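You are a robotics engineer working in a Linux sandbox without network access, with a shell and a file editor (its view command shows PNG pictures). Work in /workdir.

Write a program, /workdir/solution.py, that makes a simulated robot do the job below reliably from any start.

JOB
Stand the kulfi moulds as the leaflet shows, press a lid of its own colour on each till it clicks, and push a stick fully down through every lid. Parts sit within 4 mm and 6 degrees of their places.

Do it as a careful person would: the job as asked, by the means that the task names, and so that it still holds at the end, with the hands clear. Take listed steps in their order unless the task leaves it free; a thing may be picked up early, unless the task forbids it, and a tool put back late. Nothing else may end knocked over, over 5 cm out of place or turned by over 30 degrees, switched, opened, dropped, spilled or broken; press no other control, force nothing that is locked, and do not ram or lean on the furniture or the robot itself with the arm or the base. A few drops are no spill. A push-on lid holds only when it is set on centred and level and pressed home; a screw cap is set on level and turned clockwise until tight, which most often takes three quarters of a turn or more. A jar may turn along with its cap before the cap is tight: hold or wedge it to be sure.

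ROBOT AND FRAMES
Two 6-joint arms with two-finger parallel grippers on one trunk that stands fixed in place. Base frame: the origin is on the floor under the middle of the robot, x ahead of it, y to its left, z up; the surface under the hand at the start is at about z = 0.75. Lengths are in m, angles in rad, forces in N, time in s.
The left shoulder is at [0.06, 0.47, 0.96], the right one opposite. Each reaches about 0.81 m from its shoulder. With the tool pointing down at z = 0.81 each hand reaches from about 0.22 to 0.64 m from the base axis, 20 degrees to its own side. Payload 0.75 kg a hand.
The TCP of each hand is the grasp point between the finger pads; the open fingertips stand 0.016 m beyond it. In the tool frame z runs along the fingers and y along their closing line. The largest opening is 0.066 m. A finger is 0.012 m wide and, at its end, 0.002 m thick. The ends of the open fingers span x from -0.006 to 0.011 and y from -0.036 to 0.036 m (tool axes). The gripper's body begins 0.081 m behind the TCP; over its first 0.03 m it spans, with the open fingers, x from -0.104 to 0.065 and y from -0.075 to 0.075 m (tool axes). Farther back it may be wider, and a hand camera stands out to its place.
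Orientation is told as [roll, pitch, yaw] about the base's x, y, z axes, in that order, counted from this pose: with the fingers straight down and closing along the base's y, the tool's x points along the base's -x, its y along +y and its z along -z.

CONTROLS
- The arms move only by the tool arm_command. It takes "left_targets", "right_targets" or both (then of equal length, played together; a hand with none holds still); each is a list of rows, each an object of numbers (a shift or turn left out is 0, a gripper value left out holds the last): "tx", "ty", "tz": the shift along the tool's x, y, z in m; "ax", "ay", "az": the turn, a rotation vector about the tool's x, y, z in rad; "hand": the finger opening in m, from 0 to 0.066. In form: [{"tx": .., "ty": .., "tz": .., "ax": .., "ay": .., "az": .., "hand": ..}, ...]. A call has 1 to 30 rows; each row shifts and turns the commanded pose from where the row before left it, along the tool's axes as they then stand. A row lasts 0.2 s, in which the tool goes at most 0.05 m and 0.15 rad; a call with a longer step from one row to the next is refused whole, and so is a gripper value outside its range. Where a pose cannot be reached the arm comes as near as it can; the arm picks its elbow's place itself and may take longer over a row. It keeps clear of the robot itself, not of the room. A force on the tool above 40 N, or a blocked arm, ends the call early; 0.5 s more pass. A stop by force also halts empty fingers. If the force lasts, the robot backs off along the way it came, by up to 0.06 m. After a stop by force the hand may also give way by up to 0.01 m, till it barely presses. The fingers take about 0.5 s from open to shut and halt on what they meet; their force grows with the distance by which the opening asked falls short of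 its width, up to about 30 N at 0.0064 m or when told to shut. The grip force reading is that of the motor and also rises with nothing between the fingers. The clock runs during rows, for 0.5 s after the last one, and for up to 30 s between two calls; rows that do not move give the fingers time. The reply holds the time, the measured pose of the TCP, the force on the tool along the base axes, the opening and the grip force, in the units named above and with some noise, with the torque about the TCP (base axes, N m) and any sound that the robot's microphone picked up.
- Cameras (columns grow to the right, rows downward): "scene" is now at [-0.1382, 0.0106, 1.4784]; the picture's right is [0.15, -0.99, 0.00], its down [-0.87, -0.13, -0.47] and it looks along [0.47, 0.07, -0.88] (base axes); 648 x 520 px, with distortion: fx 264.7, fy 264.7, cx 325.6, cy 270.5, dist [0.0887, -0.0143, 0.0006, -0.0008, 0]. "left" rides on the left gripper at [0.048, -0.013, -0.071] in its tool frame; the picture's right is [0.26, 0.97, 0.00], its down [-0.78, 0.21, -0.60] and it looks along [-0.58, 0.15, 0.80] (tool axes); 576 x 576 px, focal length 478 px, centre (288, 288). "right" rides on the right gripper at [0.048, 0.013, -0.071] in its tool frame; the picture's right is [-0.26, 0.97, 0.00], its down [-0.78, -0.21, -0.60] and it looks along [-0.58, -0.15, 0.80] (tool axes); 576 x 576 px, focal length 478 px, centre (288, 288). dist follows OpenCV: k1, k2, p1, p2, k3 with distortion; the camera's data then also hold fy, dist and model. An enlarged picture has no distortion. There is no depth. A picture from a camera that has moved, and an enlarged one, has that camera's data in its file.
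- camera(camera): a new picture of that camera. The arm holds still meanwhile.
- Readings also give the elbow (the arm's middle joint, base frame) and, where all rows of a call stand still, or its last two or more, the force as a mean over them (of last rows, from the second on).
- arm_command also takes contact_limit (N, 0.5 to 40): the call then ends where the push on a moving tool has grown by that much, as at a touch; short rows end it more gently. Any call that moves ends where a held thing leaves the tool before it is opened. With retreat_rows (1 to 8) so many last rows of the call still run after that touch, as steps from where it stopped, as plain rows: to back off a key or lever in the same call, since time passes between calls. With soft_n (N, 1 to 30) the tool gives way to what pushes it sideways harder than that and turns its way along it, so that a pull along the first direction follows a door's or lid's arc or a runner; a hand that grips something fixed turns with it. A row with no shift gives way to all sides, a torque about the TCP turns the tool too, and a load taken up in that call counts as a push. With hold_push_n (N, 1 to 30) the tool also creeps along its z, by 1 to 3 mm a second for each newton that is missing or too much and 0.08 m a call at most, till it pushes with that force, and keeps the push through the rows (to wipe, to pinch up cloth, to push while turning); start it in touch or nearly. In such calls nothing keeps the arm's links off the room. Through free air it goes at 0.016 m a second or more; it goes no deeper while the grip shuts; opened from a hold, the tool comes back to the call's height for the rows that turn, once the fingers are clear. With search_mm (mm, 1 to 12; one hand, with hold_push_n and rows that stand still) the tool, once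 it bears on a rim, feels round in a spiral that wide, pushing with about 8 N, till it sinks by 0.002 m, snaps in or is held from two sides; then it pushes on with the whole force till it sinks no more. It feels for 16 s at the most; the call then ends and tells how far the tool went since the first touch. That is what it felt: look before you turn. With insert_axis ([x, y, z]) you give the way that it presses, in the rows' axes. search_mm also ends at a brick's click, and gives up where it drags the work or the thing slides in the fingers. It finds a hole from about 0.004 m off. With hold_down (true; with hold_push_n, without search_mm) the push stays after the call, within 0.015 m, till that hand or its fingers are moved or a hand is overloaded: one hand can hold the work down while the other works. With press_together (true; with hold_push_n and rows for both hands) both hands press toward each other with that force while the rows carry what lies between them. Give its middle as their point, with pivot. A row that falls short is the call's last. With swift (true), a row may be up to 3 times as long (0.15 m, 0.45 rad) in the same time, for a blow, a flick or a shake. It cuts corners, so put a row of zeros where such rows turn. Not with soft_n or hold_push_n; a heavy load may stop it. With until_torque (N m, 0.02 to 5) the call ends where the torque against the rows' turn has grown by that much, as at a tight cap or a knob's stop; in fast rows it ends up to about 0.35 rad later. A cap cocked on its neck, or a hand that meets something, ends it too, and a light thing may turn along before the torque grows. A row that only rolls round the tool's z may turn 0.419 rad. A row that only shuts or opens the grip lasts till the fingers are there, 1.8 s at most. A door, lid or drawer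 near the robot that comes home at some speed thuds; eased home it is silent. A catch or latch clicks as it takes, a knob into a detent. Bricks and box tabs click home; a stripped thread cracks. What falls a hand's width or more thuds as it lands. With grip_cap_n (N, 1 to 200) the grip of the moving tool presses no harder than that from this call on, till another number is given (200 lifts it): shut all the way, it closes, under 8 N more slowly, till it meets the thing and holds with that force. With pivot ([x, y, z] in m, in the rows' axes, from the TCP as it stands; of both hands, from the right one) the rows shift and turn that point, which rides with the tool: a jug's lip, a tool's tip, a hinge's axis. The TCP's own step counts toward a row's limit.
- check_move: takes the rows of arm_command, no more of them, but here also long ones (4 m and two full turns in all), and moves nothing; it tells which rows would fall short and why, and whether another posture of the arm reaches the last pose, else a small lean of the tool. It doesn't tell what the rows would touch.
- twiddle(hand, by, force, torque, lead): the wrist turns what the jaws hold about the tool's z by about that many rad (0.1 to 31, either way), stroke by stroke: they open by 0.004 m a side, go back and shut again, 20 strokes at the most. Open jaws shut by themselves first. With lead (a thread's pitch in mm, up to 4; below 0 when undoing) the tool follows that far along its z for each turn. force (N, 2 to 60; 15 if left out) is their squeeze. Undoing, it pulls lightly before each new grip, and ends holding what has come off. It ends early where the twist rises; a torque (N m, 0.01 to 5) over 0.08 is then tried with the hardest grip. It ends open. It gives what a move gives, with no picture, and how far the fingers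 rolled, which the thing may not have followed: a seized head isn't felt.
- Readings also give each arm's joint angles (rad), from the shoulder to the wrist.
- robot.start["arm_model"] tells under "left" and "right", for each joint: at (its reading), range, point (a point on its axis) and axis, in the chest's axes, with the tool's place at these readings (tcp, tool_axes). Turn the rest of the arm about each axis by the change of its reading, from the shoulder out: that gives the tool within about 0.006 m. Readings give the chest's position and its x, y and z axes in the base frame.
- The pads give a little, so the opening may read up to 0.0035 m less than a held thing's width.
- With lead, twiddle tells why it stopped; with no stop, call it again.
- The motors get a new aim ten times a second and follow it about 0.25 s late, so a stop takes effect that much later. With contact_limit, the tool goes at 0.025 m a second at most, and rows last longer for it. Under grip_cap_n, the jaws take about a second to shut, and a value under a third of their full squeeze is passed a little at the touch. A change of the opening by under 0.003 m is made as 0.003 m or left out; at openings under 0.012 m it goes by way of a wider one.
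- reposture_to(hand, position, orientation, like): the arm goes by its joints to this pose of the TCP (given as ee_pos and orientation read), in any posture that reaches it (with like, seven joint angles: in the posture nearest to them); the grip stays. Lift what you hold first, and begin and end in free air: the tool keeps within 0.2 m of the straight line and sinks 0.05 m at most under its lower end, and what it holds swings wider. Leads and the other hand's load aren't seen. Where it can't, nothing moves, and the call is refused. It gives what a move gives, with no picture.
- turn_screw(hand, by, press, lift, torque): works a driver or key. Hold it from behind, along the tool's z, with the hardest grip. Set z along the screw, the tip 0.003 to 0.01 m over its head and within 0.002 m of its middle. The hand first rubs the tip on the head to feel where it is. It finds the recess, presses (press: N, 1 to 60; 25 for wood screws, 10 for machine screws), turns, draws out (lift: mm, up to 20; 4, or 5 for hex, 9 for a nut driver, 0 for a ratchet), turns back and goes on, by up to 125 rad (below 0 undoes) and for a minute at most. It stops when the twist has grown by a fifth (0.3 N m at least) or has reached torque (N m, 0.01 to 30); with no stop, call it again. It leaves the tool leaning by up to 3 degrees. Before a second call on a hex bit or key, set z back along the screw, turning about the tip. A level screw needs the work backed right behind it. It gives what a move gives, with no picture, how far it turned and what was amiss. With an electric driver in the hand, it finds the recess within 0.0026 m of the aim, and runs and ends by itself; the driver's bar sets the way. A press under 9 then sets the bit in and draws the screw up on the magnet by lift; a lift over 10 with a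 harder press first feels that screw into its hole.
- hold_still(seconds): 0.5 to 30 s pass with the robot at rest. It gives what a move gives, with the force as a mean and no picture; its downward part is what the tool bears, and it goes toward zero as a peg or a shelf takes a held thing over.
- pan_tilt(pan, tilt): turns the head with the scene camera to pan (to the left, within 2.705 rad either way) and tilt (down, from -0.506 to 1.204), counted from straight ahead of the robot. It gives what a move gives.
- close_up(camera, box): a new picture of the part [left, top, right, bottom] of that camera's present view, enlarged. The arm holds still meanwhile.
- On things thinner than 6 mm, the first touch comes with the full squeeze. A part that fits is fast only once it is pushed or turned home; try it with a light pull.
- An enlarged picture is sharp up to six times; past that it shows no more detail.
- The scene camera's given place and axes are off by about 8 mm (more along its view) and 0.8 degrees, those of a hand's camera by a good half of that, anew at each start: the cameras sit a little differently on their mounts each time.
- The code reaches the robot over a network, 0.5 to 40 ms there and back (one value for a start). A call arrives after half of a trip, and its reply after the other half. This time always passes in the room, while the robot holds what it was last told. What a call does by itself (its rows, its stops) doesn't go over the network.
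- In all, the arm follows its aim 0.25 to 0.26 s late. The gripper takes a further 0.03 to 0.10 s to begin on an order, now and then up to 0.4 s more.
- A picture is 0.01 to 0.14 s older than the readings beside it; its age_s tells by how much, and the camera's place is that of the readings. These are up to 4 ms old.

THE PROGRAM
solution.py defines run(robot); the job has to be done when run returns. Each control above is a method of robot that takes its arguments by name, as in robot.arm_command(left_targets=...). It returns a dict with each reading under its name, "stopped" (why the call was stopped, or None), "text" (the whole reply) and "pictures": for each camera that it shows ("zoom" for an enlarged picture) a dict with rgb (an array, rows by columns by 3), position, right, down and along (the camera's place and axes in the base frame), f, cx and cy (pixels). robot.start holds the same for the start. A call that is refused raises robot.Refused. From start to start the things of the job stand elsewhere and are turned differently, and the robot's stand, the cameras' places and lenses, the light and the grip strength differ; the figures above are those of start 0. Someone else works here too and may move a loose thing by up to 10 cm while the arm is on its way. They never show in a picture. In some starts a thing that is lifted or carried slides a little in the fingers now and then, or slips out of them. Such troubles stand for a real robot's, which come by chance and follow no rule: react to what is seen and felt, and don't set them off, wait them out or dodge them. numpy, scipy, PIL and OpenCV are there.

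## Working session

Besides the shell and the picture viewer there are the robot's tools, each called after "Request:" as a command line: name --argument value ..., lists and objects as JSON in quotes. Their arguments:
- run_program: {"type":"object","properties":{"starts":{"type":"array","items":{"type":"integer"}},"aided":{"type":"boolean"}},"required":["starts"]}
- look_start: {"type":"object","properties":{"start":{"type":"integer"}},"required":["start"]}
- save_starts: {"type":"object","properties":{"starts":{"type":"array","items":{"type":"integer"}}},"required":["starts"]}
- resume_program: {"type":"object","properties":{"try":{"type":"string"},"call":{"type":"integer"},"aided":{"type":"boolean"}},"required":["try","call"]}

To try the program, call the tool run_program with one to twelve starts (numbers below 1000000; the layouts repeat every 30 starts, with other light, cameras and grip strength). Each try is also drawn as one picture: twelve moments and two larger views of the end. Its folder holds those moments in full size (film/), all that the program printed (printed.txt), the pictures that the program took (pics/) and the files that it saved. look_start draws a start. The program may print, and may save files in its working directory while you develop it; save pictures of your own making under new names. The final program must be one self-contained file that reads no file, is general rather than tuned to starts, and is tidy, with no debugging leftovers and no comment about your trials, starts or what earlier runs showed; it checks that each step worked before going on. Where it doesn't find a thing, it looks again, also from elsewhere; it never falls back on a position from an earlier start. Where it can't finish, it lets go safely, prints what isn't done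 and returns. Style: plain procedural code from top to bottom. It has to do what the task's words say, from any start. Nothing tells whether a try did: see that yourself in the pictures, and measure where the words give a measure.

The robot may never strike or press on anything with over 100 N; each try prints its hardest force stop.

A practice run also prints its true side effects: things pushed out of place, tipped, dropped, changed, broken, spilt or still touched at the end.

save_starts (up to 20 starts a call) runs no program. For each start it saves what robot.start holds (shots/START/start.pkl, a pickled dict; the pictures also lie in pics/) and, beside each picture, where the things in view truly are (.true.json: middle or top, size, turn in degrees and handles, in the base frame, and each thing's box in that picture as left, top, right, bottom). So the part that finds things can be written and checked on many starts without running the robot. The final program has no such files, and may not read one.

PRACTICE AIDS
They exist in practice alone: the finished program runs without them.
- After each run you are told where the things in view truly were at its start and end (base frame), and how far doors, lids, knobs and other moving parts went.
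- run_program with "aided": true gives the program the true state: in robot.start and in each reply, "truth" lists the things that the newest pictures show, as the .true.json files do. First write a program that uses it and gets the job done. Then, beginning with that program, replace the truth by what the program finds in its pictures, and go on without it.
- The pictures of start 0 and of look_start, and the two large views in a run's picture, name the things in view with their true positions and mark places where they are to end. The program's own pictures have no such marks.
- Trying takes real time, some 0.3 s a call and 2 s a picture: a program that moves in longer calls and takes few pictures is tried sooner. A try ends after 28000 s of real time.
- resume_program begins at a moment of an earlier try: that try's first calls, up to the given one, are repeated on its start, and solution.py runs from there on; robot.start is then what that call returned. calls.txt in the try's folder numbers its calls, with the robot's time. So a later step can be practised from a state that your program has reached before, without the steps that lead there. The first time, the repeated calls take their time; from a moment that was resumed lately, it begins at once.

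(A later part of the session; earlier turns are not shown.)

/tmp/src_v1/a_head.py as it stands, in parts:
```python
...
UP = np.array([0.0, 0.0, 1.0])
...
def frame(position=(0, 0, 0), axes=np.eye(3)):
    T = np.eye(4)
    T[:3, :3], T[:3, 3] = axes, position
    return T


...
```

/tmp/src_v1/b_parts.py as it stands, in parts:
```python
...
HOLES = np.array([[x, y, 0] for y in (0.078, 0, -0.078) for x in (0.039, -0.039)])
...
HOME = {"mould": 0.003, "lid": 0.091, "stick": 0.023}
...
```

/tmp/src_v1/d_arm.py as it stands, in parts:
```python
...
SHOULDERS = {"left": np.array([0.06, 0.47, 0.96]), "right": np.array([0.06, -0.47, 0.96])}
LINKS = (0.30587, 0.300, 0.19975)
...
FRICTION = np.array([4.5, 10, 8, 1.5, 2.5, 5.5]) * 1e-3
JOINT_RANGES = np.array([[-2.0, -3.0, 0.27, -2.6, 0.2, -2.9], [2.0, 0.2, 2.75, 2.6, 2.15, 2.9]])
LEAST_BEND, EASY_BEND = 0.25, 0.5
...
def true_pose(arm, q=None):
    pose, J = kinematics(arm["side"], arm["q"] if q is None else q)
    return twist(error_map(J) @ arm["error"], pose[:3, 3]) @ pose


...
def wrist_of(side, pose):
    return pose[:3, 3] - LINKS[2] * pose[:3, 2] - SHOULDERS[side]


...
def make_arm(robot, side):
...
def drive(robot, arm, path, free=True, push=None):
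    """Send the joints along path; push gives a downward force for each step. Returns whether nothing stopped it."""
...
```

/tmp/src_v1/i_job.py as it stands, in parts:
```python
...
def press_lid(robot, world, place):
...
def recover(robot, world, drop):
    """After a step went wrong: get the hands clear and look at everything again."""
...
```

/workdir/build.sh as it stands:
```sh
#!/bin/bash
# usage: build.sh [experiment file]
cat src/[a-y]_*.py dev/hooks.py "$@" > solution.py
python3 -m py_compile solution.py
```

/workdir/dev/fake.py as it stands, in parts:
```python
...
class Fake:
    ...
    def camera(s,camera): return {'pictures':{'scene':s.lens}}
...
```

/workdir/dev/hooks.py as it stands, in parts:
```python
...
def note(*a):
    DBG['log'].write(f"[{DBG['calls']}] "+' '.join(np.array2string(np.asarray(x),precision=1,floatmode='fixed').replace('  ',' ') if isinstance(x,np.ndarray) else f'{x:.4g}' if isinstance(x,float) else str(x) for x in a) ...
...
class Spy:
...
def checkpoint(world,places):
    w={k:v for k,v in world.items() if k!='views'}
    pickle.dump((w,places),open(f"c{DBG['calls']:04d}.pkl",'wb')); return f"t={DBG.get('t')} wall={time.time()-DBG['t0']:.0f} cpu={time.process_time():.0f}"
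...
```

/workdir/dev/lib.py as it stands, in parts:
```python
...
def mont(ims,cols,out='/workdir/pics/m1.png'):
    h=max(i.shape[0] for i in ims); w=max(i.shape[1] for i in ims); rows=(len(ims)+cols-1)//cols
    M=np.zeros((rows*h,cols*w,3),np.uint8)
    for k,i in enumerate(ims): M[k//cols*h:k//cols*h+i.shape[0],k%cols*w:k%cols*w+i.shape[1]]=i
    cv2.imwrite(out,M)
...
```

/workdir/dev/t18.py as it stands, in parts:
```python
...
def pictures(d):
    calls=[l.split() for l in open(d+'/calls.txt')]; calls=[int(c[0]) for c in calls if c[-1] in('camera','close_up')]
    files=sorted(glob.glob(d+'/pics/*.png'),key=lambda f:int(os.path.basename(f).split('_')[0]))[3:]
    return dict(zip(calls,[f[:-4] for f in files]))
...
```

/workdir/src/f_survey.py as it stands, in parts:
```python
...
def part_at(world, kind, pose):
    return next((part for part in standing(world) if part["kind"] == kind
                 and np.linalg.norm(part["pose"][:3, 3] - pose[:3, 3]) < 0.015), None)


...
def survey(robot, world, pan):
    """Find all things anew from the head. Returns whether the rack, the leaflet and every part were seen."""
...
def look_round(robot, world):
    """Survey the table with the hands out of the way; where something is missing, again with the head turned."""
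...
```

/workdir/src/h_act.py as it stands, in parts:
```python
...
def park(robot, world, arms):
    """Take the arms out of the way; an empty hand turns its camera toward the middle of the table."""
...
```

```bash
cd /workdir && cat > dev/x8.py <<'E'

def _run(robot):
    robot=Spy(robot)
    pics={}
    for side in SHOULDERS: r=robot.camera(camera=side); pics[side]=r['pictures'][side]
    robot.start=dict(robot.hold_still(seconds=0.5),pictures=pics)
    world = {"arms": [make_arm(robot, side) for side in SHOULDERS], "parts": [], "head fix": np.eye(4), "rack": None, "colours": None}
    look_round(robot, world)
    names = [f"{row} {column}" for column in ("left", "middle", "right") for row in ("far", "near")]
    places=[{"hole": hole, "colour": colour, "name": name} for hole, colour, name in zip(HOLES, world["colours"], names)]
    rack=world['rack']
    for p in places:
        for kind in ('mould','lid'):
            t=part_at(world,kind,rack['pose']@frame(p['hole']+UP*HOME[kind]))
            if t: p[kind]=t; t['in']=rack
    note('PLACES',[list(p)[3:] for p in places])
    for attempt in range(2):
        note('CHECKPOINT', checkpoint(world, places))
        done=press_lid(robot,world,places[5]); note('STEP',done)
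        if done: break
        recover(robot,world,False)
E
./build.sh dev/x8.py
```

```text
(no output)
```

Request:
resume_program --try "027_start158" --call 463 --aided true

```text
start 158: the program ran to its end; ended at 1144 s after 136 calls; force stops 0; side effects: none; picture: runs/028_start158/film.png
truly, at the start (base frame, m): green kulfi mould middle [0.625, 0.25, 0.809], turned -90.0 degrees; bamboo stick middle [0.48, -0.185, 0.832], turned -90.0 degrees; green kulfi mould middle [0.545, 0.175, 0.809], turned -90.0 degrees; bamboo stick middle [0.48, -0.225, 0.832], turned -90.0 degrees; yellow kulfi mould middle [0.545, 0.325, 0.809], turned -90.0 degrees; bamboo stick middle [0.48, -0.265, 0.832], turned -90.0 degrees; yellow kulfi mould middle [0.625, 0.175, 0.809], turned -90.0 degrees; bamboo stick middle [0.48, -0.305, 0.832], turned -90.0 degrees; pink kulfi mould middle [0.625, 0.325, 0.809], turned -90.0 degrees; bamboo stick middle [0.48, -0.345, 0.832], turned -90.0 degrees; pink kulfi mould middle [0.545, 0.25, 0.809], turned -90.0 degrees; bamboo stick middle [0.48, -0.385, 0.832], turned -90.0 degrees; green kulfi lid middle [0.645, -0.29, 0.769], turned 0.0 degrees; green kulfi lid middle [0.645, -0.372, 0.769], turned 0.0 degrees; yellow kulfi lid middle [0.723, -0.372, 0.769], turned 0.0 degrees; yellow kulfi lid middle [0.567, -0.372, 0.769], turned -90.0 degrees
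truly, at the end (base frame, m): green kulfi mould middle [0.572, -0.025, 0.812], turned -56.0 degrees; bamboo stick middle [0.48, -0.185, 0.832], turned -90.0 degrees; green kulfi mould middle [0.652, -0.025, 0.812], turned -88.0 degrees; bamboo stick middle [0.48, -0.225, 0.832], turned -90.0 degrees; yellow kulfi mould middle [0.574, -0.103, 0.812], turned -106.0 degrees; bamboo stick middle [0.48, -0.265, 0.832], turned -90.0 degrees; yellow kulfi mould middle [0.652, -0.103, 0.812], turned -135.0 degrees; bamboo stick middle [0.48, -0.305, 0.832], turned -90.0 degrees; pink kulfi mould middle [0.575, -0.181, 0.812], turned -144.0 degrees; bamboo stick middle [0.48, -0.345, 0.832], turned -90.0 degrees; pink kulfi mould middle [0.653, -0.181, 0.812], turned -138.0 degrees; bamboo stick middle [0.48, -0.385, 0.832], turned -90.0 degrees; green kulfi lid middle [0.572, -0.025, 0.86], turned 9.0 degrees; green kulfi lid middle [0.652, -0.025, 0.86], turned -48.0 degrees; yellow kulfi lid middle [0.652, -0.103, 0.86], turned 0.0 degrees; yellow kulfi lid middle [0.574, -0.103, 0.86], turned 174.0 degrees
```

```bash
cd /workdir; grep -v "confirm\|scan" runs/028_start158/log.txt | cut -c1-260
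```

```text
[15] refit rack 385 0.5948 [-0.0 -0.0 0.0 0.0 0.0 0.0]
[16] colour -9.837
[17] colour -15.2
[18] colour 117.4
[18] colour 118.4
[18] colour 40.63
[18] colour 40.83
[18] colour -14.39
[19] colour 117.7
[19] colour 116
[19] colour 41.55
[19] colour 41.3
[19] colour -13.83
[19] colour -13.52
[20] look l 1372 0.7061 [ 5.2 -6.9 -9.5 29.8  6.1 -58.2] [1.9 1.0 1.7]
[20] colour 116.3
[20] colour 31.73
[20] colour 31.45
[22] look r 1298 0.7473 [ -4.5  1.8 -15.3 -79.5 42.5 55.0] [0.6 0.5 0.9]
[24] SURVEY False [2, 0, 0]
[31] refit rack 199 0.9045 [ 0.0 -0.0 -0.0 -0.0 0.0 0.0]
[35] look l 1349 0.7248 [ 0.5 0.6 0.0 0.3 -0.0 0.6] [1.4 0.7 1.3]
[35] colour 116.5
[35] colour 30.93
[35] colour 32.02
[35] colour 30.89
[36] look r 1405 0.679 [ 0.2 0.4 0.4 0.2 -0.4 0.0] [0.4 0.4 0.6]
[38] SURVEY False [1, 0, 0]
[45] refit rack 188 0.8777 [-0.0 0.0 0.0 0.0 -0.0 0.0]
[48] look l 1350 0.7133 [-0.2 -0.3 -0.3 -0.9 0.9 -3.6] [1.2 0.6 1.1]
[48] colour 116.9
[48] colour 31.19
[48] colour 30.77
[49] look r 1376 0.6781 [-0.2 -0.4 -0.1 -2.1 1.9 0.1] [0.4 0.4 0.6]
[51] SURVEY False [2, 0, 0]
[51] PLACES [['mould', 'lid'], ['lid'], ['lid'], ['lid'], ['lid'], ['mould']]
[51] CHECKPOINT t=0 wall=2102 cpu=138
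[51] STEP False
[58] refit rack 955 0.9183 [ 0.0 -0.0 -0.0 -0.1 0.0 -0.1]
[58] refit mould 110 0.9455 [-0.1 0.0 -0.0 0.0 0.1 -0.0]
[58] refit lid 145 0.9448 [-0.0 0.0 -0.0 0.0 0.3 -0.0]
[61] look l 1358 0.7356 [ 0.3 0.0 -0.2 0.4 -0.5 1.4] [1.0 0.5 0.9]
[61] colour 30.85
[62] look r 1348 0.7018 [ 0.1 -0.1 0.2 0.8 -0.9 -0.2] [0.4 0.4 0.5]
[64] SURVEY False [3, 0, 0]
[71] refit rack 958 0.9186 [ 0.0 -0.0 -0.0 -0.1 0.0 -0.1]
[71] refit mould 110 0.9455 [-0.0 0.1 -0.0 0.0 0.0 -0.0]
[71] refit lid 146 0.9521 [-0.0 0.0 -0.0 0.0 0.3 -0.0]
[76] look l 1367 0.776 [ 0.3 0.1 -0.1 0.4 -0.2 1.6] [1.0 0.5 0.9]
[76] colour 30.72
[76] colour 31.63
[76] colour 30.68
[77] look r 1402 0.6683 [ 0.1 0.2 0.2 1.0 -0.5 0.3] [0.4 0.4 0.5]
[79] SURVEY False [1, 0, 0]
[87] refit rack 955 0.9215 [-0.0 -0.0 0.0 -0.0 0.0 -0.0]
[87] refit mould 110 0.9545 [-0.0 -0.1 -0.0 0.0 0.0 -0.0]
[87] refit lid 146 0.9726 [ 0.1 -0.0 -0.0 -0.0 0.2 -0.0]
[90] look l 1359 0.7299 [-0.2 -0.3 -0.0 -1.0 0.7 -3.6] [0.9 0.5 0.8]
[90] colour 31.13
[90] colour 30.66
[91] look r 1378 0.6785 [-0.1 -0.3 -0.1 -2.0 2.0 0.2] [0.4 0.4 0.5]
[93] SURVEY False [2, 0, 0]
[93] CHECKPOINT t=0 wall=2596 cpu=270
[93] STEP False
[101] refit rack 955 0.9183 [ 0.0 -0.0 -0.0 -0.1 0.0 -0.1]
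[101] refit mould 110 0.9727 [-0.0 0.0 -0.0 0.0 0.1 -0.0]
[101] refit lid 145 0.9448 [-0.0 -0.0 -0.0 0.0 0.2 -0.0]
[104] look l 1356 0.7301 [ 0.2 -0.0 -0.1 0.4 -0.7 1.4] [0.8 0.5 0.8]
[105] colour 30.57
[106] look r 1348 0.7003 [ 0.1 -0.1 0.1 0.8 -1.1 -0.2] [0.4 0.3 0.5]
[108] SURVEY False [3, 0, 0]
[115] refit rack 958 0.9238 [ 0.0 -0.0 -0.0 -0.1 0.0 -0.0]
[115] refit mould 110 0.9545 [-0.0 0.0 -0.0 0.0 0.0 -0.0]
[115] refit lid 146 0.9521 [ 0.0 0.0 -0.0 0.0 0.2 -0.0]
[120] look l 1364 0.7726 [ 0.2 0.1 -0.1 0.5 -0.2 1.6] [0.8 0.5 0.7]
[120] colour 30.74
[121] look r 1347 0.6904 [ 0.1 0.2 0.2 1.1 -0.7 0.5] [0.4 0.4 0.4]
[123] SURVEY False [3, 0, 0]
[131] refit rack 957 0.9258 [-0.0 0.0 0.0 -0.0 0.0 0.0]
[131] refit mould 110 0.9636 [-0.0 -0.1 -0.0 0.0 0.0 -0.0]
[131] refit lid 146 0.9726 [ 0.1 -0.0 -0.0 0.0 0.2 -0.0]
[133] look l 1359 0.7336 [-0.2 -0.3 -0.0 -1.1 0.6 -3.5] [0.8 0.5 0.7]
[133] colour 30.64
[133] colour 30.57
[134] look r 1381 0.6792 [-0.1 -0.3 -0.1 -2.0 2.2 0.2] [0.4 0.4 0.5]
[136] SURVEY False [2, 0, 0]
```

```bash
cd /workdir && grep -h "out of reach" runs/02[0-5]*/log.txt | head -5 | cut -c1-400; cat > dev/x8.py <<'E'

def _run(robot):
    robot=Spy(robot)
    world = {"arms": [make_arm(robot, side) for side in SHOULDERS], "parts": [], "head fix": np.eye(4), "rack": None, "colours": None}
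    park(robot,world,world['arms']); arm=world['arms'][1]
    for lift,wrist in ((-0.33,0.40),(-0.25,0.15)):
        for bend in (0.8,0.6,0.5,0.45,0.4,0.35,0.3,0.25,0.2,0.15):
            q=np.array([-0.25,lift-bend/2+0.2,bend,-0.07,wrist,0.0])
            path=[arm['q']+(q-arm['q'])*s for s in np.linspace(0,1,25 if bend==0.8 else 4)[1:]]
            ok=drive(robot,arm,path)
            qa=np.arccos(np.clip((np.linalg.norm(wrist_of('right',arm['aim']))**2-LINKS[0]**2-LINKS[1]**2)/(2*LINKS[0]*LINKS[1]),-1,1))
            print(bend,ok,np.round(arm['q'],3).tolist(),'aim bend',round(qa,3),np.round(arm['lag'][2],4).tolist(),np.round(true_pose(arm)[:3,3],3).tolist())
E
./build.sh dev/x8.py
```

```text
(no output)
```

Request:
run_program --starts '[158]' --aided true

```text
start 158: the program ran to its end; ended at 41 s after 22 calls; force stops 0; side effects: none; picture: runs/029_start158/film.png
truly, at the start (base frame, m): green kulfi mould middle [0.625, 0.25, 0.809], turned -90.0 degrees; bamboo stick middle [0.48, -0.185, 0.832], turned -90.0 degrees; green kulfi mould middle [0.545, 0.175, 0.809], turned -90.0 degrees; bamboo stick middle [0.48, -0.225, 0.832], turned -90.0 degrees; yellow kulfi mould middle [0.545, 0.325, 0.809], turned -90.0 degrees; bamboo stick middle [0.48, -0.265, 0.832], turned -90.0 degrees; yellow kulfi mould middle [0.625, 0.175, 0.809], turned -90.0 degrees; bamboo stick middle [0.48, -0.305, 0.832], turned -90.0 degrees; pink kulfi mould middle [0.625, 0.325, 0.809], turned -90.0 degrees; bamboo stick middle [0.48, -0.345, 0.832], turned -90.0 degrees; pink kulfi mould middle [0.545, 0.25, 0.809], turned -90.0 degrees; bamboo stick middle [0.48, -0.385, 0.832], turned -90.0 degrees; green kulfi lid middle [0.645, -0.29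, 0.769], turned 0.0 degrees; green kulfi lid middle [0.645, -0.372, 0.769], turned 0.0 degrees; yellow kulfi lid middle [0.723, -0.372, 0.769], turned 0.0 degrees; yellow kulfi lid middle [0.567, -0.372, 0.769], turned -90.0 degrees
truly, at the end (base frame, m): green kulfi mould middle [0.625, 0.25, 0.809], turned -90.0 degrees; bamboo stick middle [0.48, -0.185, 0.832], turned -90.0 degrees; green kulfi mould middle [0.545, 0.175, 0.809], turned -90.0 degrees; bamboo stick middle [0.48, -0.225, 0.832], turned -90.0 degrees; yellow kulfi mould middle [0.545, 0.325, 0.809], turned -90.0 degrees; bamboo stick middle [0.48, -0.265, 0.832], turned -90.0 degrees; yellow kulfi mould middle [0.625, 0.175, 0.809], turned -90.0 degrees; bamboo stick middle [0.48, -0.305, 0.832], turned -90.0 degrees; pink kulfi mould middle [0.625, 0.325, 0.809], turned -90.0 degrees; bamboo stick middle [0.48, -0.345, 0.832], turned -90.0 degrees; pink kulfi mould middle [0.545, 0.25, 0.809], turned -90.0 degrees; bamboo stick middle [0.48, -0.385, 0.832], turned -90.0 degrees; green kulfi lid middle [0.645, -0.29, 0.769], turned 0.0 degrees; green kulfi lid middle [0.645, -0.372, 0.769], turned 0.0 degrees; yellow kulfi lid middle [0.723, -0.372, 0.769], turned 0.0 degrees; yellow kulfi lid middle [0.567, -0.372, 0.769], turned -90.0 degrees
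0.8 True [-0.252, -0.506, 0.777, -0.061, 0.424, -0.001] aim bend 0.786 [0.0086, 0.0074] [0.746, -0.652, 0.9]
0.6 True [-0.247, -0.416, 0.588, -0.078, 0.404, 0.003] aim bend 0.601 [0.0166, 0.0073] [0.779, -0.658, 0.924]
0.5 True [-0.247, -0.374, 0.491, -0.067, 0.407, -0.005] aim bend 0.509 [0.0216, 0.0073] [0.791, -0.66, 0.937]
0.45 True [-0.25, -0.355, 0.451, -0.072, 0.399, 0.004] aim bend 0.464 [0.021, 0.0073] [0.796, -0.664, 0.943]
0.4 True [-0.252, -0.33, 0.398, -0.056, 0.409, -0.014] aim bend 0.414 [0.0219, 0.0073] [0.801, -0.665, 0.947]
0.35 True [-0.252, -0.301, 0.343, -0.065, 0.406, -0.003] aim bend 0.365 [0.0248, 0.0072] [0.806, -0.667, 0.952]
0.3 True [-0.25, -0.275, 0.292, -0.063, 0.403, -0.006] aim bend 0.318 [0.0282, 0.0071] [0.811, -0.667, 0.956]
0.25 True [-0.249, -0.253, 0.248, -0.078, 0.395, 0.009] aim bend 0.271 [0.0289, 0.0071] [0.815, -0.668, 0.962]
0.2 True [-0.249, -0.222, 0.177, -0.079, 0.411, 0.004] aim bend 0.222 [0.0353, 0.007] [0.819, -0.669, 0.969]
0.15 True [-0.249, -0.198, 0.166, -0.064, 0.388, -0.005] aim bend 0.178 [0.0298, 0.0071] [0.821, -0.669, 0.96]
0.8 True [-0.252, -0.461, 0.821, -0.095, 0.13, 0.017] aim bend 0.837 [0.0174, 0.0055] [0.767, -0.655, 0.897]
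0.6 True [-0.252, -0.364, 0.616, -0.041, 0.154, -0.03] aim bend 0.612 [0.0083, 0.0087] [0.796, -0.661, 0.915]
0.5 True [-0.249, -0.296, 0.492, -0.052, 0.154, -0.02] aim bend 0.5 [0.0127, 0.008] [0.81, -0.663, 0.922]
0.45 True [-0.249, -0.27, 0.444, -0.076, 0.152, 0.011] aim bend 0.455 [0.0152, 0.0077] [0.815, -0.664, 0.926]
0.4 True [-0.249, -0.246, 0.393, -0.066, 0.154, -0.007] aim bend 0.407 [0.0182, 0.0075] [0.82, -0.665, 0.932]
0.35 True [-0.25, -0.223, 0.347, -0.042, 0.152, -0.027] aim bend 0.361 [0.0193, 0.0074] [0.823, -0.666, 0.936]
0.3 True [-0.25, -0.191, 0.286, -0.1, 0.155, 0.029] aim bend 0.312 [0.0249, 0.0072] [0.827, -0.669, 0.94]
0.25 True [-0.251, -0.172, 0.243, -0.066, 0.155, -0.003] aim bend 0.268 [0.0278, 0.0071] [0.83, -0.669, 0.946]
0.2 True [-0.25, -0.144, 0.186, -0.064, 0.155, -0.01] aim bend 0.221 [0.0337, 0.007] [0.833, -0.67, 0.952]
0.15 True [-0.25, -0.147, 0.192, -0.114, 0.127, 0.043] aim bend 0.177 [0.0276, 0.0071] [0.833, -0.671, 0.958]
```

```bash
cd /workdir && cat > dev/x8.py <<'E'

def _run(robot):
    global find_loose, find_from_the_sides
    robot=Spy(robot)
    pics={}
    for side in SHOULDERS: r=robot.camera(camera=side); pics[side]=r['pictures'][side]
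    robot.start=dict(robot.hold_still(seconds=0.5),pictures=pics)
    world = {"arms": [make_arm(robot, side) for side in SHOULDERS], "parts": [], "head fix": np.eye(4), "rack": None, "colours": None}
    park(robot,world,world['arms'])
    keep=find_loose,find_from_the_sides
    find_loose=find_from_the_sides=lambda *a: None
    survey(robot,world,0.0)
    find_loose,find_from_the_sides=keep
    names = [f"{row} {column}" for column in ("left", "middle", "right") for row in ("far", "near")]
    places=[{"hole": hole, "colour": colour, "name": name} for hole, colour, name in zip(HOLES, world["colours"], names)]
    rack=world['rack']
    world['parts']=[p for p in world['parts'] if p['kind']!='mould']
    for k,p in enumerate(places):
        for kind in ('mould','lid')[:2 if k<5 else 1]:
            p[kind]={'kind':kind,'colour':p['colour'],'in':rack,'pose':rack['pose']@frame(p['hole']+UP*HOME[kind])}; world['parts'].append(p[kind])
    look_round(robot, world)
    for attempt in range(2):
        note('CHECKPOINT', checkpoint(world, places))
        done=press_lid(robot,world,places[5]); note('STEP',done)
        if done: break
        recover(robot,world,False)
E
./build.sh dev/x8.py
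```

```text
(no output)
```

Request:
resume_program --try "027_start158" --call 463 --aided true

```text
start 158: the program ran to its end; ended at 842 s after 55 calls; force stops 0; side effects: none; picture: runs/030_start158/film.png
truly, at the start (base frame, m): green kulfi mould middle [0.625, 0.25, 0.809], turned -90.0 degrees; bamboo stick middle [0.48, -0.185, 0.832], turned -90.0 degrees; green kulfi mould middle [0.545, 0.175, 0.809], turned -90.0 degrees; bamboo stick middle [0.48, -0.225, 0.832], turned -90.0 degrees; yellow kulfi mould middle [0.545, 0.325, 0.809], turned -90.0 degrees; bamboo stick middle [0.48, -0.265, 0.832], turned -90.0 degrees; yellow kulfi mould middle [0.625, 0.175, 0.809], turned -90.0 degrees; bamboo stick middle [0.48, -0.305, 0.832], turned -90.0 degrees; pink kulfi mould middle [0.625, 0.325, 0.809], turned -90.0 degrees; bamboo stick middle [0.48, -0.345, 0.832], turned -90.0 degrees; pink kulfi mould middle [0.545, 0.25, 0.809], turned -90.0 degrees; bamboo stick middle [0.48, -0.385, 0.832], turned -90.0 degrees; green kulfi lid middle [0.645, -0.29, 0.769], turned 0.0 degrees; green kulfi lid middle [0.645, -0.372, 0.769], turned 0.0 degrees; yellow kulfi lid middle [0.723, -0.372, 0.769], turned 0.0 degrees; yellow kulfi lid middle [0.567, -0.372, 0.769], turned -90.0 degrees
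truly, at the end (base frame, m): green kulfi mould middle [0.572, -0.025, 0.812], turned -56.0 degrees; bamboo stick middle [0.48, -0.185, 0.832], turned -90.0 degrees; green kulfi mould middle [0.652, -0.025, 0.812], turned -88.0 degrees; bamboo stick middle [0.48, -0.225, 0.832], turned -90.0 degrees; yellow kulfi mould middle [0.574, -0.103, 0.812], turned -106.0 degrees; bamboo stick middle [0.48, -0.265, 0.832], turned -90.0 degrees; yellow kulfi mould middle [0.652, -0.103, 0.812], turned -135.0 degrees; bamboo stick middle [0.48, -0.305, 0.832], turned -90.0 degrees; pink kulfi mould middle [0.575, -0.181, 0.812], turned -144.0 degrees; bamboo stick middle [0.48, -0.345, 0.832], turned -90.0 degrees; pink kulfi mould middle [0.653, -0.181, 0.812], turned -138.0 degrees; bamboo stick middle [0.48, -0.385, 0.832], turned -90.0 degrees; green kulfi lid middle [0.572, -0.025, 0.86], turned 9.0 degrees; green kulfi lid middle [0.652, -0.025, 0.86], turned -48.0 degrees; yellow kulfi lid middle [0.652, -0.103, 0.86], turned 0.0 degrees; yellow kulfi lid middle [0.574, -0.103, 0.86], turned 174.0 degrees
```

```bash
cd /workdir; grep -v "confirm\|scan\|colour" runs/030_start158/log.txt | cut -c1-360
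```

```text
[16] refit rack 385 0.6 [-0.0 0.0 0.0 0.0 0.0 0.0]
[25] refit rack 1033 0.7832 [ 0.0 -0.0 -0.0 0.1 0.0 0.0]
[25] refit mould 144 0.9444 [ 0.2 0.2 -0.0 0.0 0.2 0.0]
[25] refit mould 158 0.9177 [-1.6 0.2 -0.0 0.0 0.1 0.0]
[25] refit mould 143 0.9021 [-0.0 -0.4 -0.0 -0.0 0.2 0.0]
[25] refit mould 158 0.9177 [-0.0 -0.1 -0.0 0.1 0.1 0.0]
[25] refit mould 148 0.8986 [-0.1 0.0 -0.0 0.1 0.2 0.0]
[25] refit mould 110 0.9636 [-0.0 -0.1 -0.0 -0.0 0.1 0.0]
[26] SURVEY True [0, 0, 0]
[26] CHECKPOINT t=0 wall=130 cpu=36
[26] PLAN lid pink right 48 0.0115 14.19 [ 0.2 -0.1 0.5 0.0 0.4 -0.0] False
[28] mount right [-1.6 2.3 3.7 0.2 3.8 -7.1] 0.8659
[29] look: few points
[29] PLAN lid pink right 48 0.0115 14.19 [ 0.2 -0.1 0.5 0.0 0.4 -0.0] False
[31] look r 116 0.9138 [ 1.1 11.3 -5.2 -79.5 -0.9 52.1] [0.4 0.7 0.3]
[31] refit lid 116 0.9224 [-0.0 0.0 -0.0 -0.6 -0.1 -0.0]
[32]   >> None ['right hand out of reach, approached as far as the arm can: row 11 (row 11: joint 2 at its end (1 is at the shoulder); short by 0.011 m and 0.0 rad)']
[32] STEP False
[41] refit rack 1000 0.911 [ 0.1 -0.0 -0.1 0.1 0.0 0.1]
[41] refit mould 145 0.9379 [-0.0 -0.0 -0.0 0.0 0.2 0.0]
[41] refit mould 158 0.9177 [-0.0 -0.0 -0.0 0.0 0.1 0.0]
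[41] refit mould 143 0.9231 [-0.0 -0.0 -0.0 -0.0 0.2 0.0]
[41] refit mould 158 0.8987 [-0.0 -0.0 -0.0 0.1 0.1 0.0]
[41] refit mould 148 0.8851 [-0.0 -0.1 -0.0 0.1 0.2 0.0]
[41] refit mould 110 0.9636 [-0.1 -0.0 -0.0 -0.0 0.1 0.0]
[42] SURVEY True [0, 0, 0]
[42] CHECKPOINT t=0 wall=227 cpu=59
[42] PLAN lid pink right 50.99 0.0115 16.82 [ 0.2 -0.1 0.4 0.2 0.4 -0.4] False
[44] look r 127 0.9449 [-0.6 1.4 -0.9 -0.3 0.8 1.7] [0.4 0.7 0.3]
[44] refit lid 127 0.9449 [ 0.0 0.0 -0.0 -0.1 -0.6 0.0]
[45]   >> None ['right hand out of reach, approached as far as the arm can: row 11 (row 11: joint 2 at its end (1 is at the shoulder); short by 0.005 m and 0.0 rad)']
[45] STEP False
[54] refit rack 991 0.9072 [ 0.1 -0.0 -0.1 0.0 0.0 0.0]
[54] refit mould 145 0.9379 [-0.0 -0.0 -0.0 0.0 0.2 0.0]
[54] refit mould 158 0.9177 [-0.0 -0.0 -0.0 0.0 0.1 0.0]
[54] refit mould 143 0.9021 [-0.0 -0.0 -0.0 -0.0 0.2 0.0]
[54] refit mould 158 0.8924 [-0.0 -0.0 -0.0 0.1 0.1 0.0]
[54] refit mould 148 0.8851 [-0.0 -0.0 -0.0 0.1 0.2 0.0]
[54] refit mould 110 0.9636 [-0.0 -0.0 -0.0 -0.0 0.1 0.0]
[55] SURVEY True [0, 0, 0]
```

```bash
cd /workdir && python3 - <<'E'
import pickle,numpy as np
s=pickle.load(open('shots/0/start.pkl','rb'))
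m=s['arm_model']
for side in ('left','right'):
    print(side, type(m[side]))
    x=m[side]
    print(x if not isinstance(x,dict) else {k:(v if k!='joints' else None) for k,v in x.items()})
    for j in (x['joints'] if isinstance(x,dict) and 'joints' in x else []): print(j)
E
grep -h "PLAN" runs/02[0-4]*/log.txt | sed 's/.*\[\([^]]*\)\] .*/\1/' | awk '{print $2}' | sort -n | uniq -c | tail -8; grep -h ">>" runs/0[12]*/log.txt | sed 's/^\[[0-9]*\]//' | cut -c1-110 | sed 's/[0-9.]\+/N/g' | sort | uniq -c | sort -rn | head -20
```

```text
left <class 'dict'>
{'at': [0.35657, -0.06353, 0.0, 1.70955, 0.00122, 1.51669, 0.35517], 'range': [[-3.05433, 3.05433], [-1.81514, 1.22173], [0.0, 0.0], [0.03491, 3.10669], [-3.05433, 3.05433], [-1.8326, 2.19911], [-3.05433, 3.05433]], 'point': [[0.06, 0.47, -0.048], [0.06, 0.47, 0.0], [0.06, 0.47, 0.0], [0.0978, 0.4559, 0.3032], [0.2847, 0.3863, 0.2882], [0.3782, 0.3515, 0.2807], [0.3761, 0.3521, 0.1759]], 'axis': [[0.0, 0.0, -1.0], [0.349, 0.9371, 0.0], [0.0, 0.0, 0.0], [0.349, 0.9371, 0.0], [-0.9345, 0.348, 0.0751], [0.3489, 0.9371, -0.0012], [0.0202, -0.0062, 0.9998]], 'slides': [False, False, False, False, False, False, False], 'tcp': [0.3742, 0.3527, 0.081], 'tool_axes': [[-0.9998, 0.0005, 0.0194], [0.0006, 1.0, 0.0062], [-0.0194, 0.0062, -0.9998]]}
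right <class 'dict'>
{'at': [1.00723, 0.78313, 0.0, 0.61854, 0.0007, 1.76523, 0.99833], 'range': [[-3.05433, 3.05433], [-1.81514, 1.22173], [0.0, 0.0], [0.03491, 3.10669], [-3.05433, 3.05433], [-1.8326, 2.19911], [-3.05433, 3.05433]], 'point': [[0.06, -0.47, -0.0481], [0.06, -0.47, 0.0], [0.06, -0.47, 0.0], [0.1956, -0.2554, 0.1706], [0.3009, -0.0887, 0.2042], [0.3536, -0.0054, 0.2211], [0.3521, -0.0076, 0.1164]], 'axis': [[0.0, 0.0, 1.0], [-0.8453, 0.5342, 0.0], [0.0, 0.0, 0.0], [-0.8453, 0.5342, 0.0], [0.5266, 0.8333, 0.1683], [-0.8454, 0.5341, 0.0007], [-0.0141, -0.0211, -0.9997]], 'slides': [False, False, False, False, False, False, False], 'tcp': [0.3509, -0.0096, 0.0214], 'tool_axes': [[-0.9999, -0.0081, 0.0135], [-0.0084, 0.9997, -0.021], [-0.0133, -0.0211, -0.9997]]}
     44 -0.9
     43 -0.8
     65 -0.7
     73 -0.6
     72 -0.5
     54 -0.4
     25 -0.3
      5 -0.2
    166    >> None ['stops so far: N, the hardest at N N']
    149    >> None ['heard: snap']
      8    >> stopped in row N (right hand): the held thing left the tool; the commanded pose is now the measured one 
      3    >> stopped in row N (right hand): the force on the tool passed its limit at N N (the readings are from aft
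      2    >> stopped in row N (left hand): the held thing left the tool; the commanded pose is now the measured one [
      2    >> None ['heard: thud']
```

```bash
cd /workdir && for d in runs/026_start* runs/027_start*; do echo "$d $(grep pan_tilt $d/calls.txt | awk '{printf "%s@%s ", $1,$2}')"; done
```

```text
runs/026_start150 3@13.8 
runs/026_start151 3@14.3 
runs/026_start152 3@14.4 
runs/026_start153 4@14.7 
runs/026_start154 4@15.5 
runs/026_start155 3@14.0 
runs/026_start156 4@14.0 
runs/027_start157 3@13.3 414@599.1 
runs/027_start158 3@10.2 412@661.1 463@731.7 477@756.6 489@779.9 501@803.9 513@827.6 525@852.1 537@876.4 549@900.2 
runs/027_start159 3@10.4 
runs/027_start160 3@12.0 74@147.6 137@257.8 
runs/027_start161 3@14.4 
runs/027_start162 5@16.1 
runs/027_start163 4@15.1 
```

```bash
cd /workdir/dev && python3 - <<'E'
import subprocess
from lib import *
from t18 import pictures
ims=[]
for d,c in (('../runs/027_start157',414),('../runs/027_start160',74),('../runs/027_start160',137)):
    P=pictures(d); ks=[k for k in sorted(P) if k<c][-4:]+[k for k in sorted(P) if k>c][1:3]
    for k in ks:
        im=cv2.imread(P[k]+'.png'); im=cv2.resize(im,(330,int(330*im.shape[0]/im.shape[1])))[:330]
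        if P[k].endswith(('left','right')): im=im[::-1,::-1].copy()
        cv2.putText(im,d[-3:]+' '+str(k)+' '+P[k].split('_')[-1],(5,20),0,.6,(255,255,255),2); ims.append(im)
mont(ims,6)
E
sed -n '55,76p;120,138p' ../runs/027_start160/calls.txt | awk '{printf "%s:%s:%s ", $1,$2,$4}'; echo; sed -n '395,415p' ../runs/027_start157/calls.txt | awk '{printf "%s:%s:%s ", $1,$2,$4}'
```

```text
55:109.9:arm_command 56:111.9:arm_command 57:113.4:arm_command 58:115.0:arm_command 59:115.9:arm_command 60:117.4:arm_command 61:117.5:camera 62:130.0:arm_command 63:130.0:camera 64:132.7:arm_command 65:132.8:camera 66:133.9:arm_command 67:134.7:arm_command 68:135.4:arm_command 69:136.6:arm_command 70:138.7:arm_command 71:139.8:arm_command 72:145.4:arm_command 73:146.6:arm_command 74:147.6:pan_tilt 75:147.6:camera 76:147.6:close_up 120:220.8:arm_command 121:222.3:arm_command 122:223.7:arm_command 123:225.2:arm_command 124:226.7:arm_command 125:226.8:camera 126:238.7:arm_command 127:242.3:arm_command 128:242.3:camera 129:244.8:arm_command 130:244.8:camera 131:245.9:arm_command 132:247.6:arm_command 133:249.9:arm_command 134:251.1:arm_command 135:255.2:arm_command 136:256.8:arm_command 137:257.8:pan_tilt 138:257.8:camera 
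395:579.8:arm_command 396:580.5:arm_command 397:581.2:arm_command 398:582.1:arm_command 399:582.9:arm_command 400:583.7:arm_command 401:583.7:close_up 402:583.7:camera 403:584.9:arm_command 404:585.6:arm_command 405:585.6:close_up 406:585.6:camera 407:587.8:arm_command 408:589.1:arm_command 409:590.2:arm_command 410:591.3:arm_command 411:592.8:arm_command 412:592.8:camera 413:598.1:arm_command 414:599.1:pan_tilt 415:599.2:camera 
```

View /workdir/pics/m1.png

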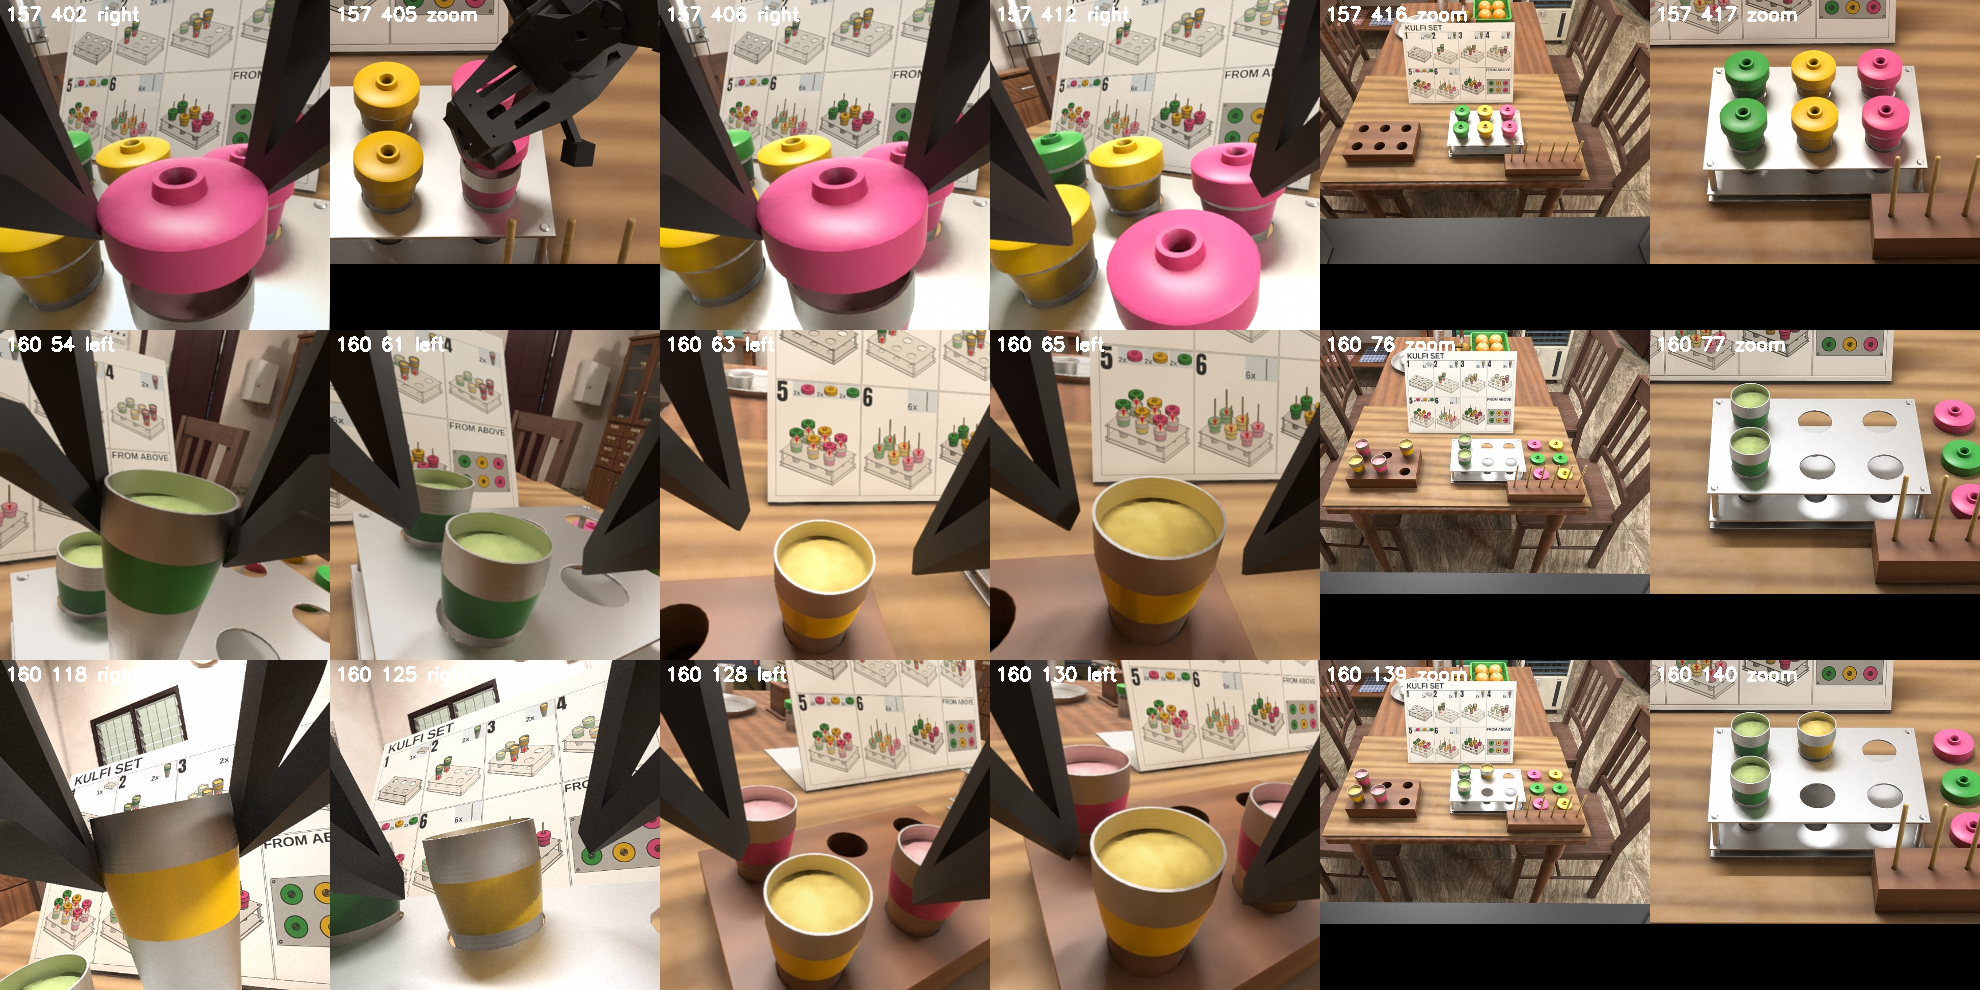

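```bash
cd /workdir/dev && cat ed.py; nproc; (python3 t6.py 0 4 5 6 8 9 10 14 17 > /tmp/t6_old.txt); sed -i 's/\[2.0, 0.2, 2.75, 2.6, 2.15, 2.9\]/[2.0, -0.15, 2.75, 2.6, 2.15, 2.9]/' ../src/d_arm.py; python3 t6.py 0 4 5 6 8 9 10 14 17 > /tmp/t6_new.txt; paste -d'\n' /tmp/t6_old.txt /tmp/t6_new.txt
```

```text
def sub(f,a,b):
    f='/workdir/src/'+f; s=open(f).read(); assert s.count(a)==1,(f,a,s.count(a)); open(f,'w').write(s.replace(a,b))
def cut(f,a,b,new):
    """replace from the start of a up to (not including) b; b None = end of file"""
    f='/workdir/src/'+f; s=open(f).read(); assert s.count(a)==1,(f,a,s.count(a)); i=s.index(a); j=len(s) if b is None else s.index(b,i+1); open(f,'w').write(s[:i]+new+s[j:])
2
Still running in the background as job /tmp/bash_jobs.1000/23daf1161072 (pid 5748).
```

```bash
paste -d'\n' /tmp/t6_old.txt /tmp/t6_new.txt
```

```text
(0, 0) l20(1) l4(1) l28(2) l20(1) l20(12)>33,0>r20(0) l28(4) | r41(10) r28(2) r28(1) r28(4) r20(0) r28(4) | l20(0) l28(0) l36(2) r20(1) r20(1) r12(0) | fails 0 minq4 0.50 maxstep 0.18 rows 1607 zmax 1.07 25
(0, 0) l20(1) l4(1) l28(2) l20(1) l20(12)>33,0>r20(0) l28(4) | r41(10) r28(2) r28(1) r28(4) r20(0) r28(4) | l20(0) l28(0) l36(2) r20(1) r20(1) r12(0) | fails 0 minq4 0.50 maxstep 0.18 rows 1607 zmax 1.07 31
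(0.1, -0.05) l41(5) l28(3) l20(15)>34,14>r36(2) l41(13) l20(13)>33,2>r28(0) l20(13)>33,2>r20(0) | r20(12)>33,2>l41(4) r36(10) r36(3) r20(5) r28(1) r20(4) | l45(3) r41(4) r41(4) r28(1) r28(1) r20(0) | fails 0 minq4 0.23 maxstep 0.35 rows 1955 zmax 1.07 41
(0.1, -0.05) l41(5) l28(3) l20(15)>34,14>r36(2) l41(13) l20(13)>33,2>r28(0) l20(13)>33,2>r20(0) | r20(12)>33,2>l41(4) r36(10) r36(3) r20(5) r28(1) r20(4) | l45(3) r41(4) r41(4) r28(1) r28(1) r20(0) | fails 0 minq4 0.23 maxstep 0.35 rows 1955 zmax 1.07 53
(0.1, -0.2) r41(3) l36(12)>42,18>r28(0) l36(9)>42,18>r28(0) l28(11)>39,18>r20(0) l36(10)>42,18>r28(0) l28(11)>39,18>r20(1) | r28(2) r20(2) r20(0) r4(2) r20(1) r20(6) | r28(2) r20(1) r20(1) r20(1) r20(0) r12(0) | fails 0 minq4 0.42 maxstep 0.21 rows 1896 zmax 1.07 36
(0.1, -0.2) r41(3) l36(12)>42,18>r28(0) l36(9)>42,18>r28(0) l28(11)>39,18>r20(0) l36(10)>42,18>r28(0) l28(11)>39,18>r20(1) | r28(2) r20(2) r20(0) r4(2) r20(1) r20(6) | r28(2) r20(1) r20(1) r20(1) r20(0) r12(0) | fails 0 minq4 0.42 maxstep 0.21 rows 1896 zmax 1.07 48
(0.05, 0) l28(2) l12(2) l41(8) l20(2) l20(13)>33,0>r28(0) l36(8) | r20(10)>33,3>l28(1) r36(7) r36(3) r28(4) r28(0) r28(5) | l28(0) l36(1) l45(3) r28(2) r28(1) r12(0) | fails 0 minq4 0.38 maxstep 0.26 rows 1775 zmax 1.07 34
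(0.05, 0) l28(2) l12(2) l41(8) l20(2) l20(13)>33,0>r28(0) l36(8) | r20(10)>33,3>l28(1) r36(7) r36(3) r28(4) r28(0) r28(5) | l28(0) l36(1) l45(3) r28(2) r28(1) r12(0) | fails 0 minq4 0.38 maxstep 0.26 rows 1775 zmax 1.07 44
(0.15, -0.1) l20(20)>39,17>r51(10) l45(11) l28(15)>35,16>r41(2) l28(14)>33,7>r28(0) l20(14)>33,13>r36(1) l28(13)>33,7>r20(0) | r51(21) r36(7) r41(5) r28(5) r36(2) r20(6) | r55(11) r41(4) r45(5) r28(1) r36(3) r20(0) | fails 0 minq4 0.22 maxstep 0.33 rows 2004 zmax 1.07 58
(0.15, -0.1) l20(20)>39,17>r51(10) l45(11) l28(15)>35,16>r41(2) l28(14)>33,7>r28(0) l20(14)>33,13>r36(1) l28(13)>33,7>r20(0) | r28(24)>33,10>r51(15) r36(7) r41(5) r28(5) r36(3) r20(6) | r55(11) r41(4) r45(5) r28(1) r36(3) r20(0) | fails 0 minq4 0.22 maxstep 0.33 rows 2073 zmax 1.07 86
(0.15, -0.15) l36(15)>42,17>r45(4) l28(17)>39,17>r36(1) l28(12)>39,17>r36(1) l36(13)>39,17>r36(2) l28(12)>39,17>r36(2) l28(14)>33,12>r20(1) | r41(15) r28(1) r36(2) r12(5) r36(3) r20(5) | r48(6) r36(3) r36(3) r20(1) r28(1) r20(0) | fails 0 minq4 0.36 maxstep 0.21 rows 2068 zmax 1.07 63
(0.15, -0.15) l36(15)>42,17>r45(4) l28(17)>39,17>r36(1) l28(12)>39,17>r36(1) l36(13)>39,17>r36(2) l28(12)>39,17>r36(2) l28(14)>33,12>r20(1) | r41(16) r28(3) r36(2) r12(5) r36(3) r20(5) | r48(6) r36(3) r36(3) r20(1) r28(1) r20(0) | fails 0 minq4 0.36 maxstep 0.21 rows 2058 zmax 1.07 86
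(0.15, -0.05) l53(11) l36(6) l20(19)>34,14>r48(6) l20(14)>33,8>r36(1) l20(14)>33,8>r36(2) l28(13)>33,2>r20(0) | r20(20)>33,2>l51(11) r28(12)>33,5>l36(2) r48(9) r36(6) r41(3) r20(7) | l55(11) r48(6) r51(8) r36(3) r41(4) r28(1) | fails 0 minq4 0.21 maxstep 0.50 rows 2248 zmax 1.07 61
(0.15, -0.05) l53(11) l36(6) l20(19)>34,14>r48(6) l20(14)>33,8>r36(1) l20(14)>33,8>r36(2) l28(13)>33,2>r20(0) | r20(20)>33,2>l51(12) r28(12)>33,5>l36(2) r48(9) r36(7) r41(5) r20(7) | l55(11) r48(6) r51(8) r36(3) r41(4) r28(1) | fails 0 minq4 0.21 maxstep 0.50 rows 2247 zmax 1.07 79
(0.1, 0) l36(3) l20(3) l20(18)>33,12>r45(4) l36(5) l20(14)>33,6>r36(1) l20(13)>33,0>r20(0) | r20(11)>33,3>l36(2) r45(10) r45(8) r28(5) r36(1) r20(4) | l36(1) l41(3) r48(7) r36(3) r36(3) r20(0) | fails 0 minq4 0.30 maxstep 0.35 rows 1991 zmax 1.07 56
(0.1, 0) l36(3) l20(3) l20(18)>33,12>r45(4) l36(5) l20(14)>33,6>r36(1) l20(13)>33,0>r20(0) | r20(11)>33,3>l36(2) r45(10) r45(8) r28(5) r36(1) r20(4) | l36(1) l41(3) r48(7) r36(3) r36(3) r20(0) | fails 0 minq4 0.30 maxstep 0.35 rows 1991 zmax 1.07 59
(0.1, -0.1) l51(9) l36(4) l20(13)>39,17>r41(3) l20(13)>33,7>r20(0) l20(13)>33,7>r20(0) l20(13)>33,7>r12(0) | r41(11) r28(1) r28(1) r12(4) r28(1) r28(5) | r45(5) r28(2) r36(3) r20(0) r20(1) r20(0) | fails 0 minq4 0.28 maxstep 0.43 rows 1885 zmax 1.07 50
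(0.1, -0.1) l51(9) l36(4) l20(13)>39,17>r41(3) l20(13)>33,7>r20(0) l20(13)>33,7>r20(0) l20(13)>33,7>r12(0) | r41(11) r28(1) r28(1) r12(4) r28(1) r28(5) | r45(5) r28(2) r36(3) r20(0) r20(1) r20(0) | fails 0 minq4 0.28 maxstep 0.43 rows 1885 zmax 1.07 54
```

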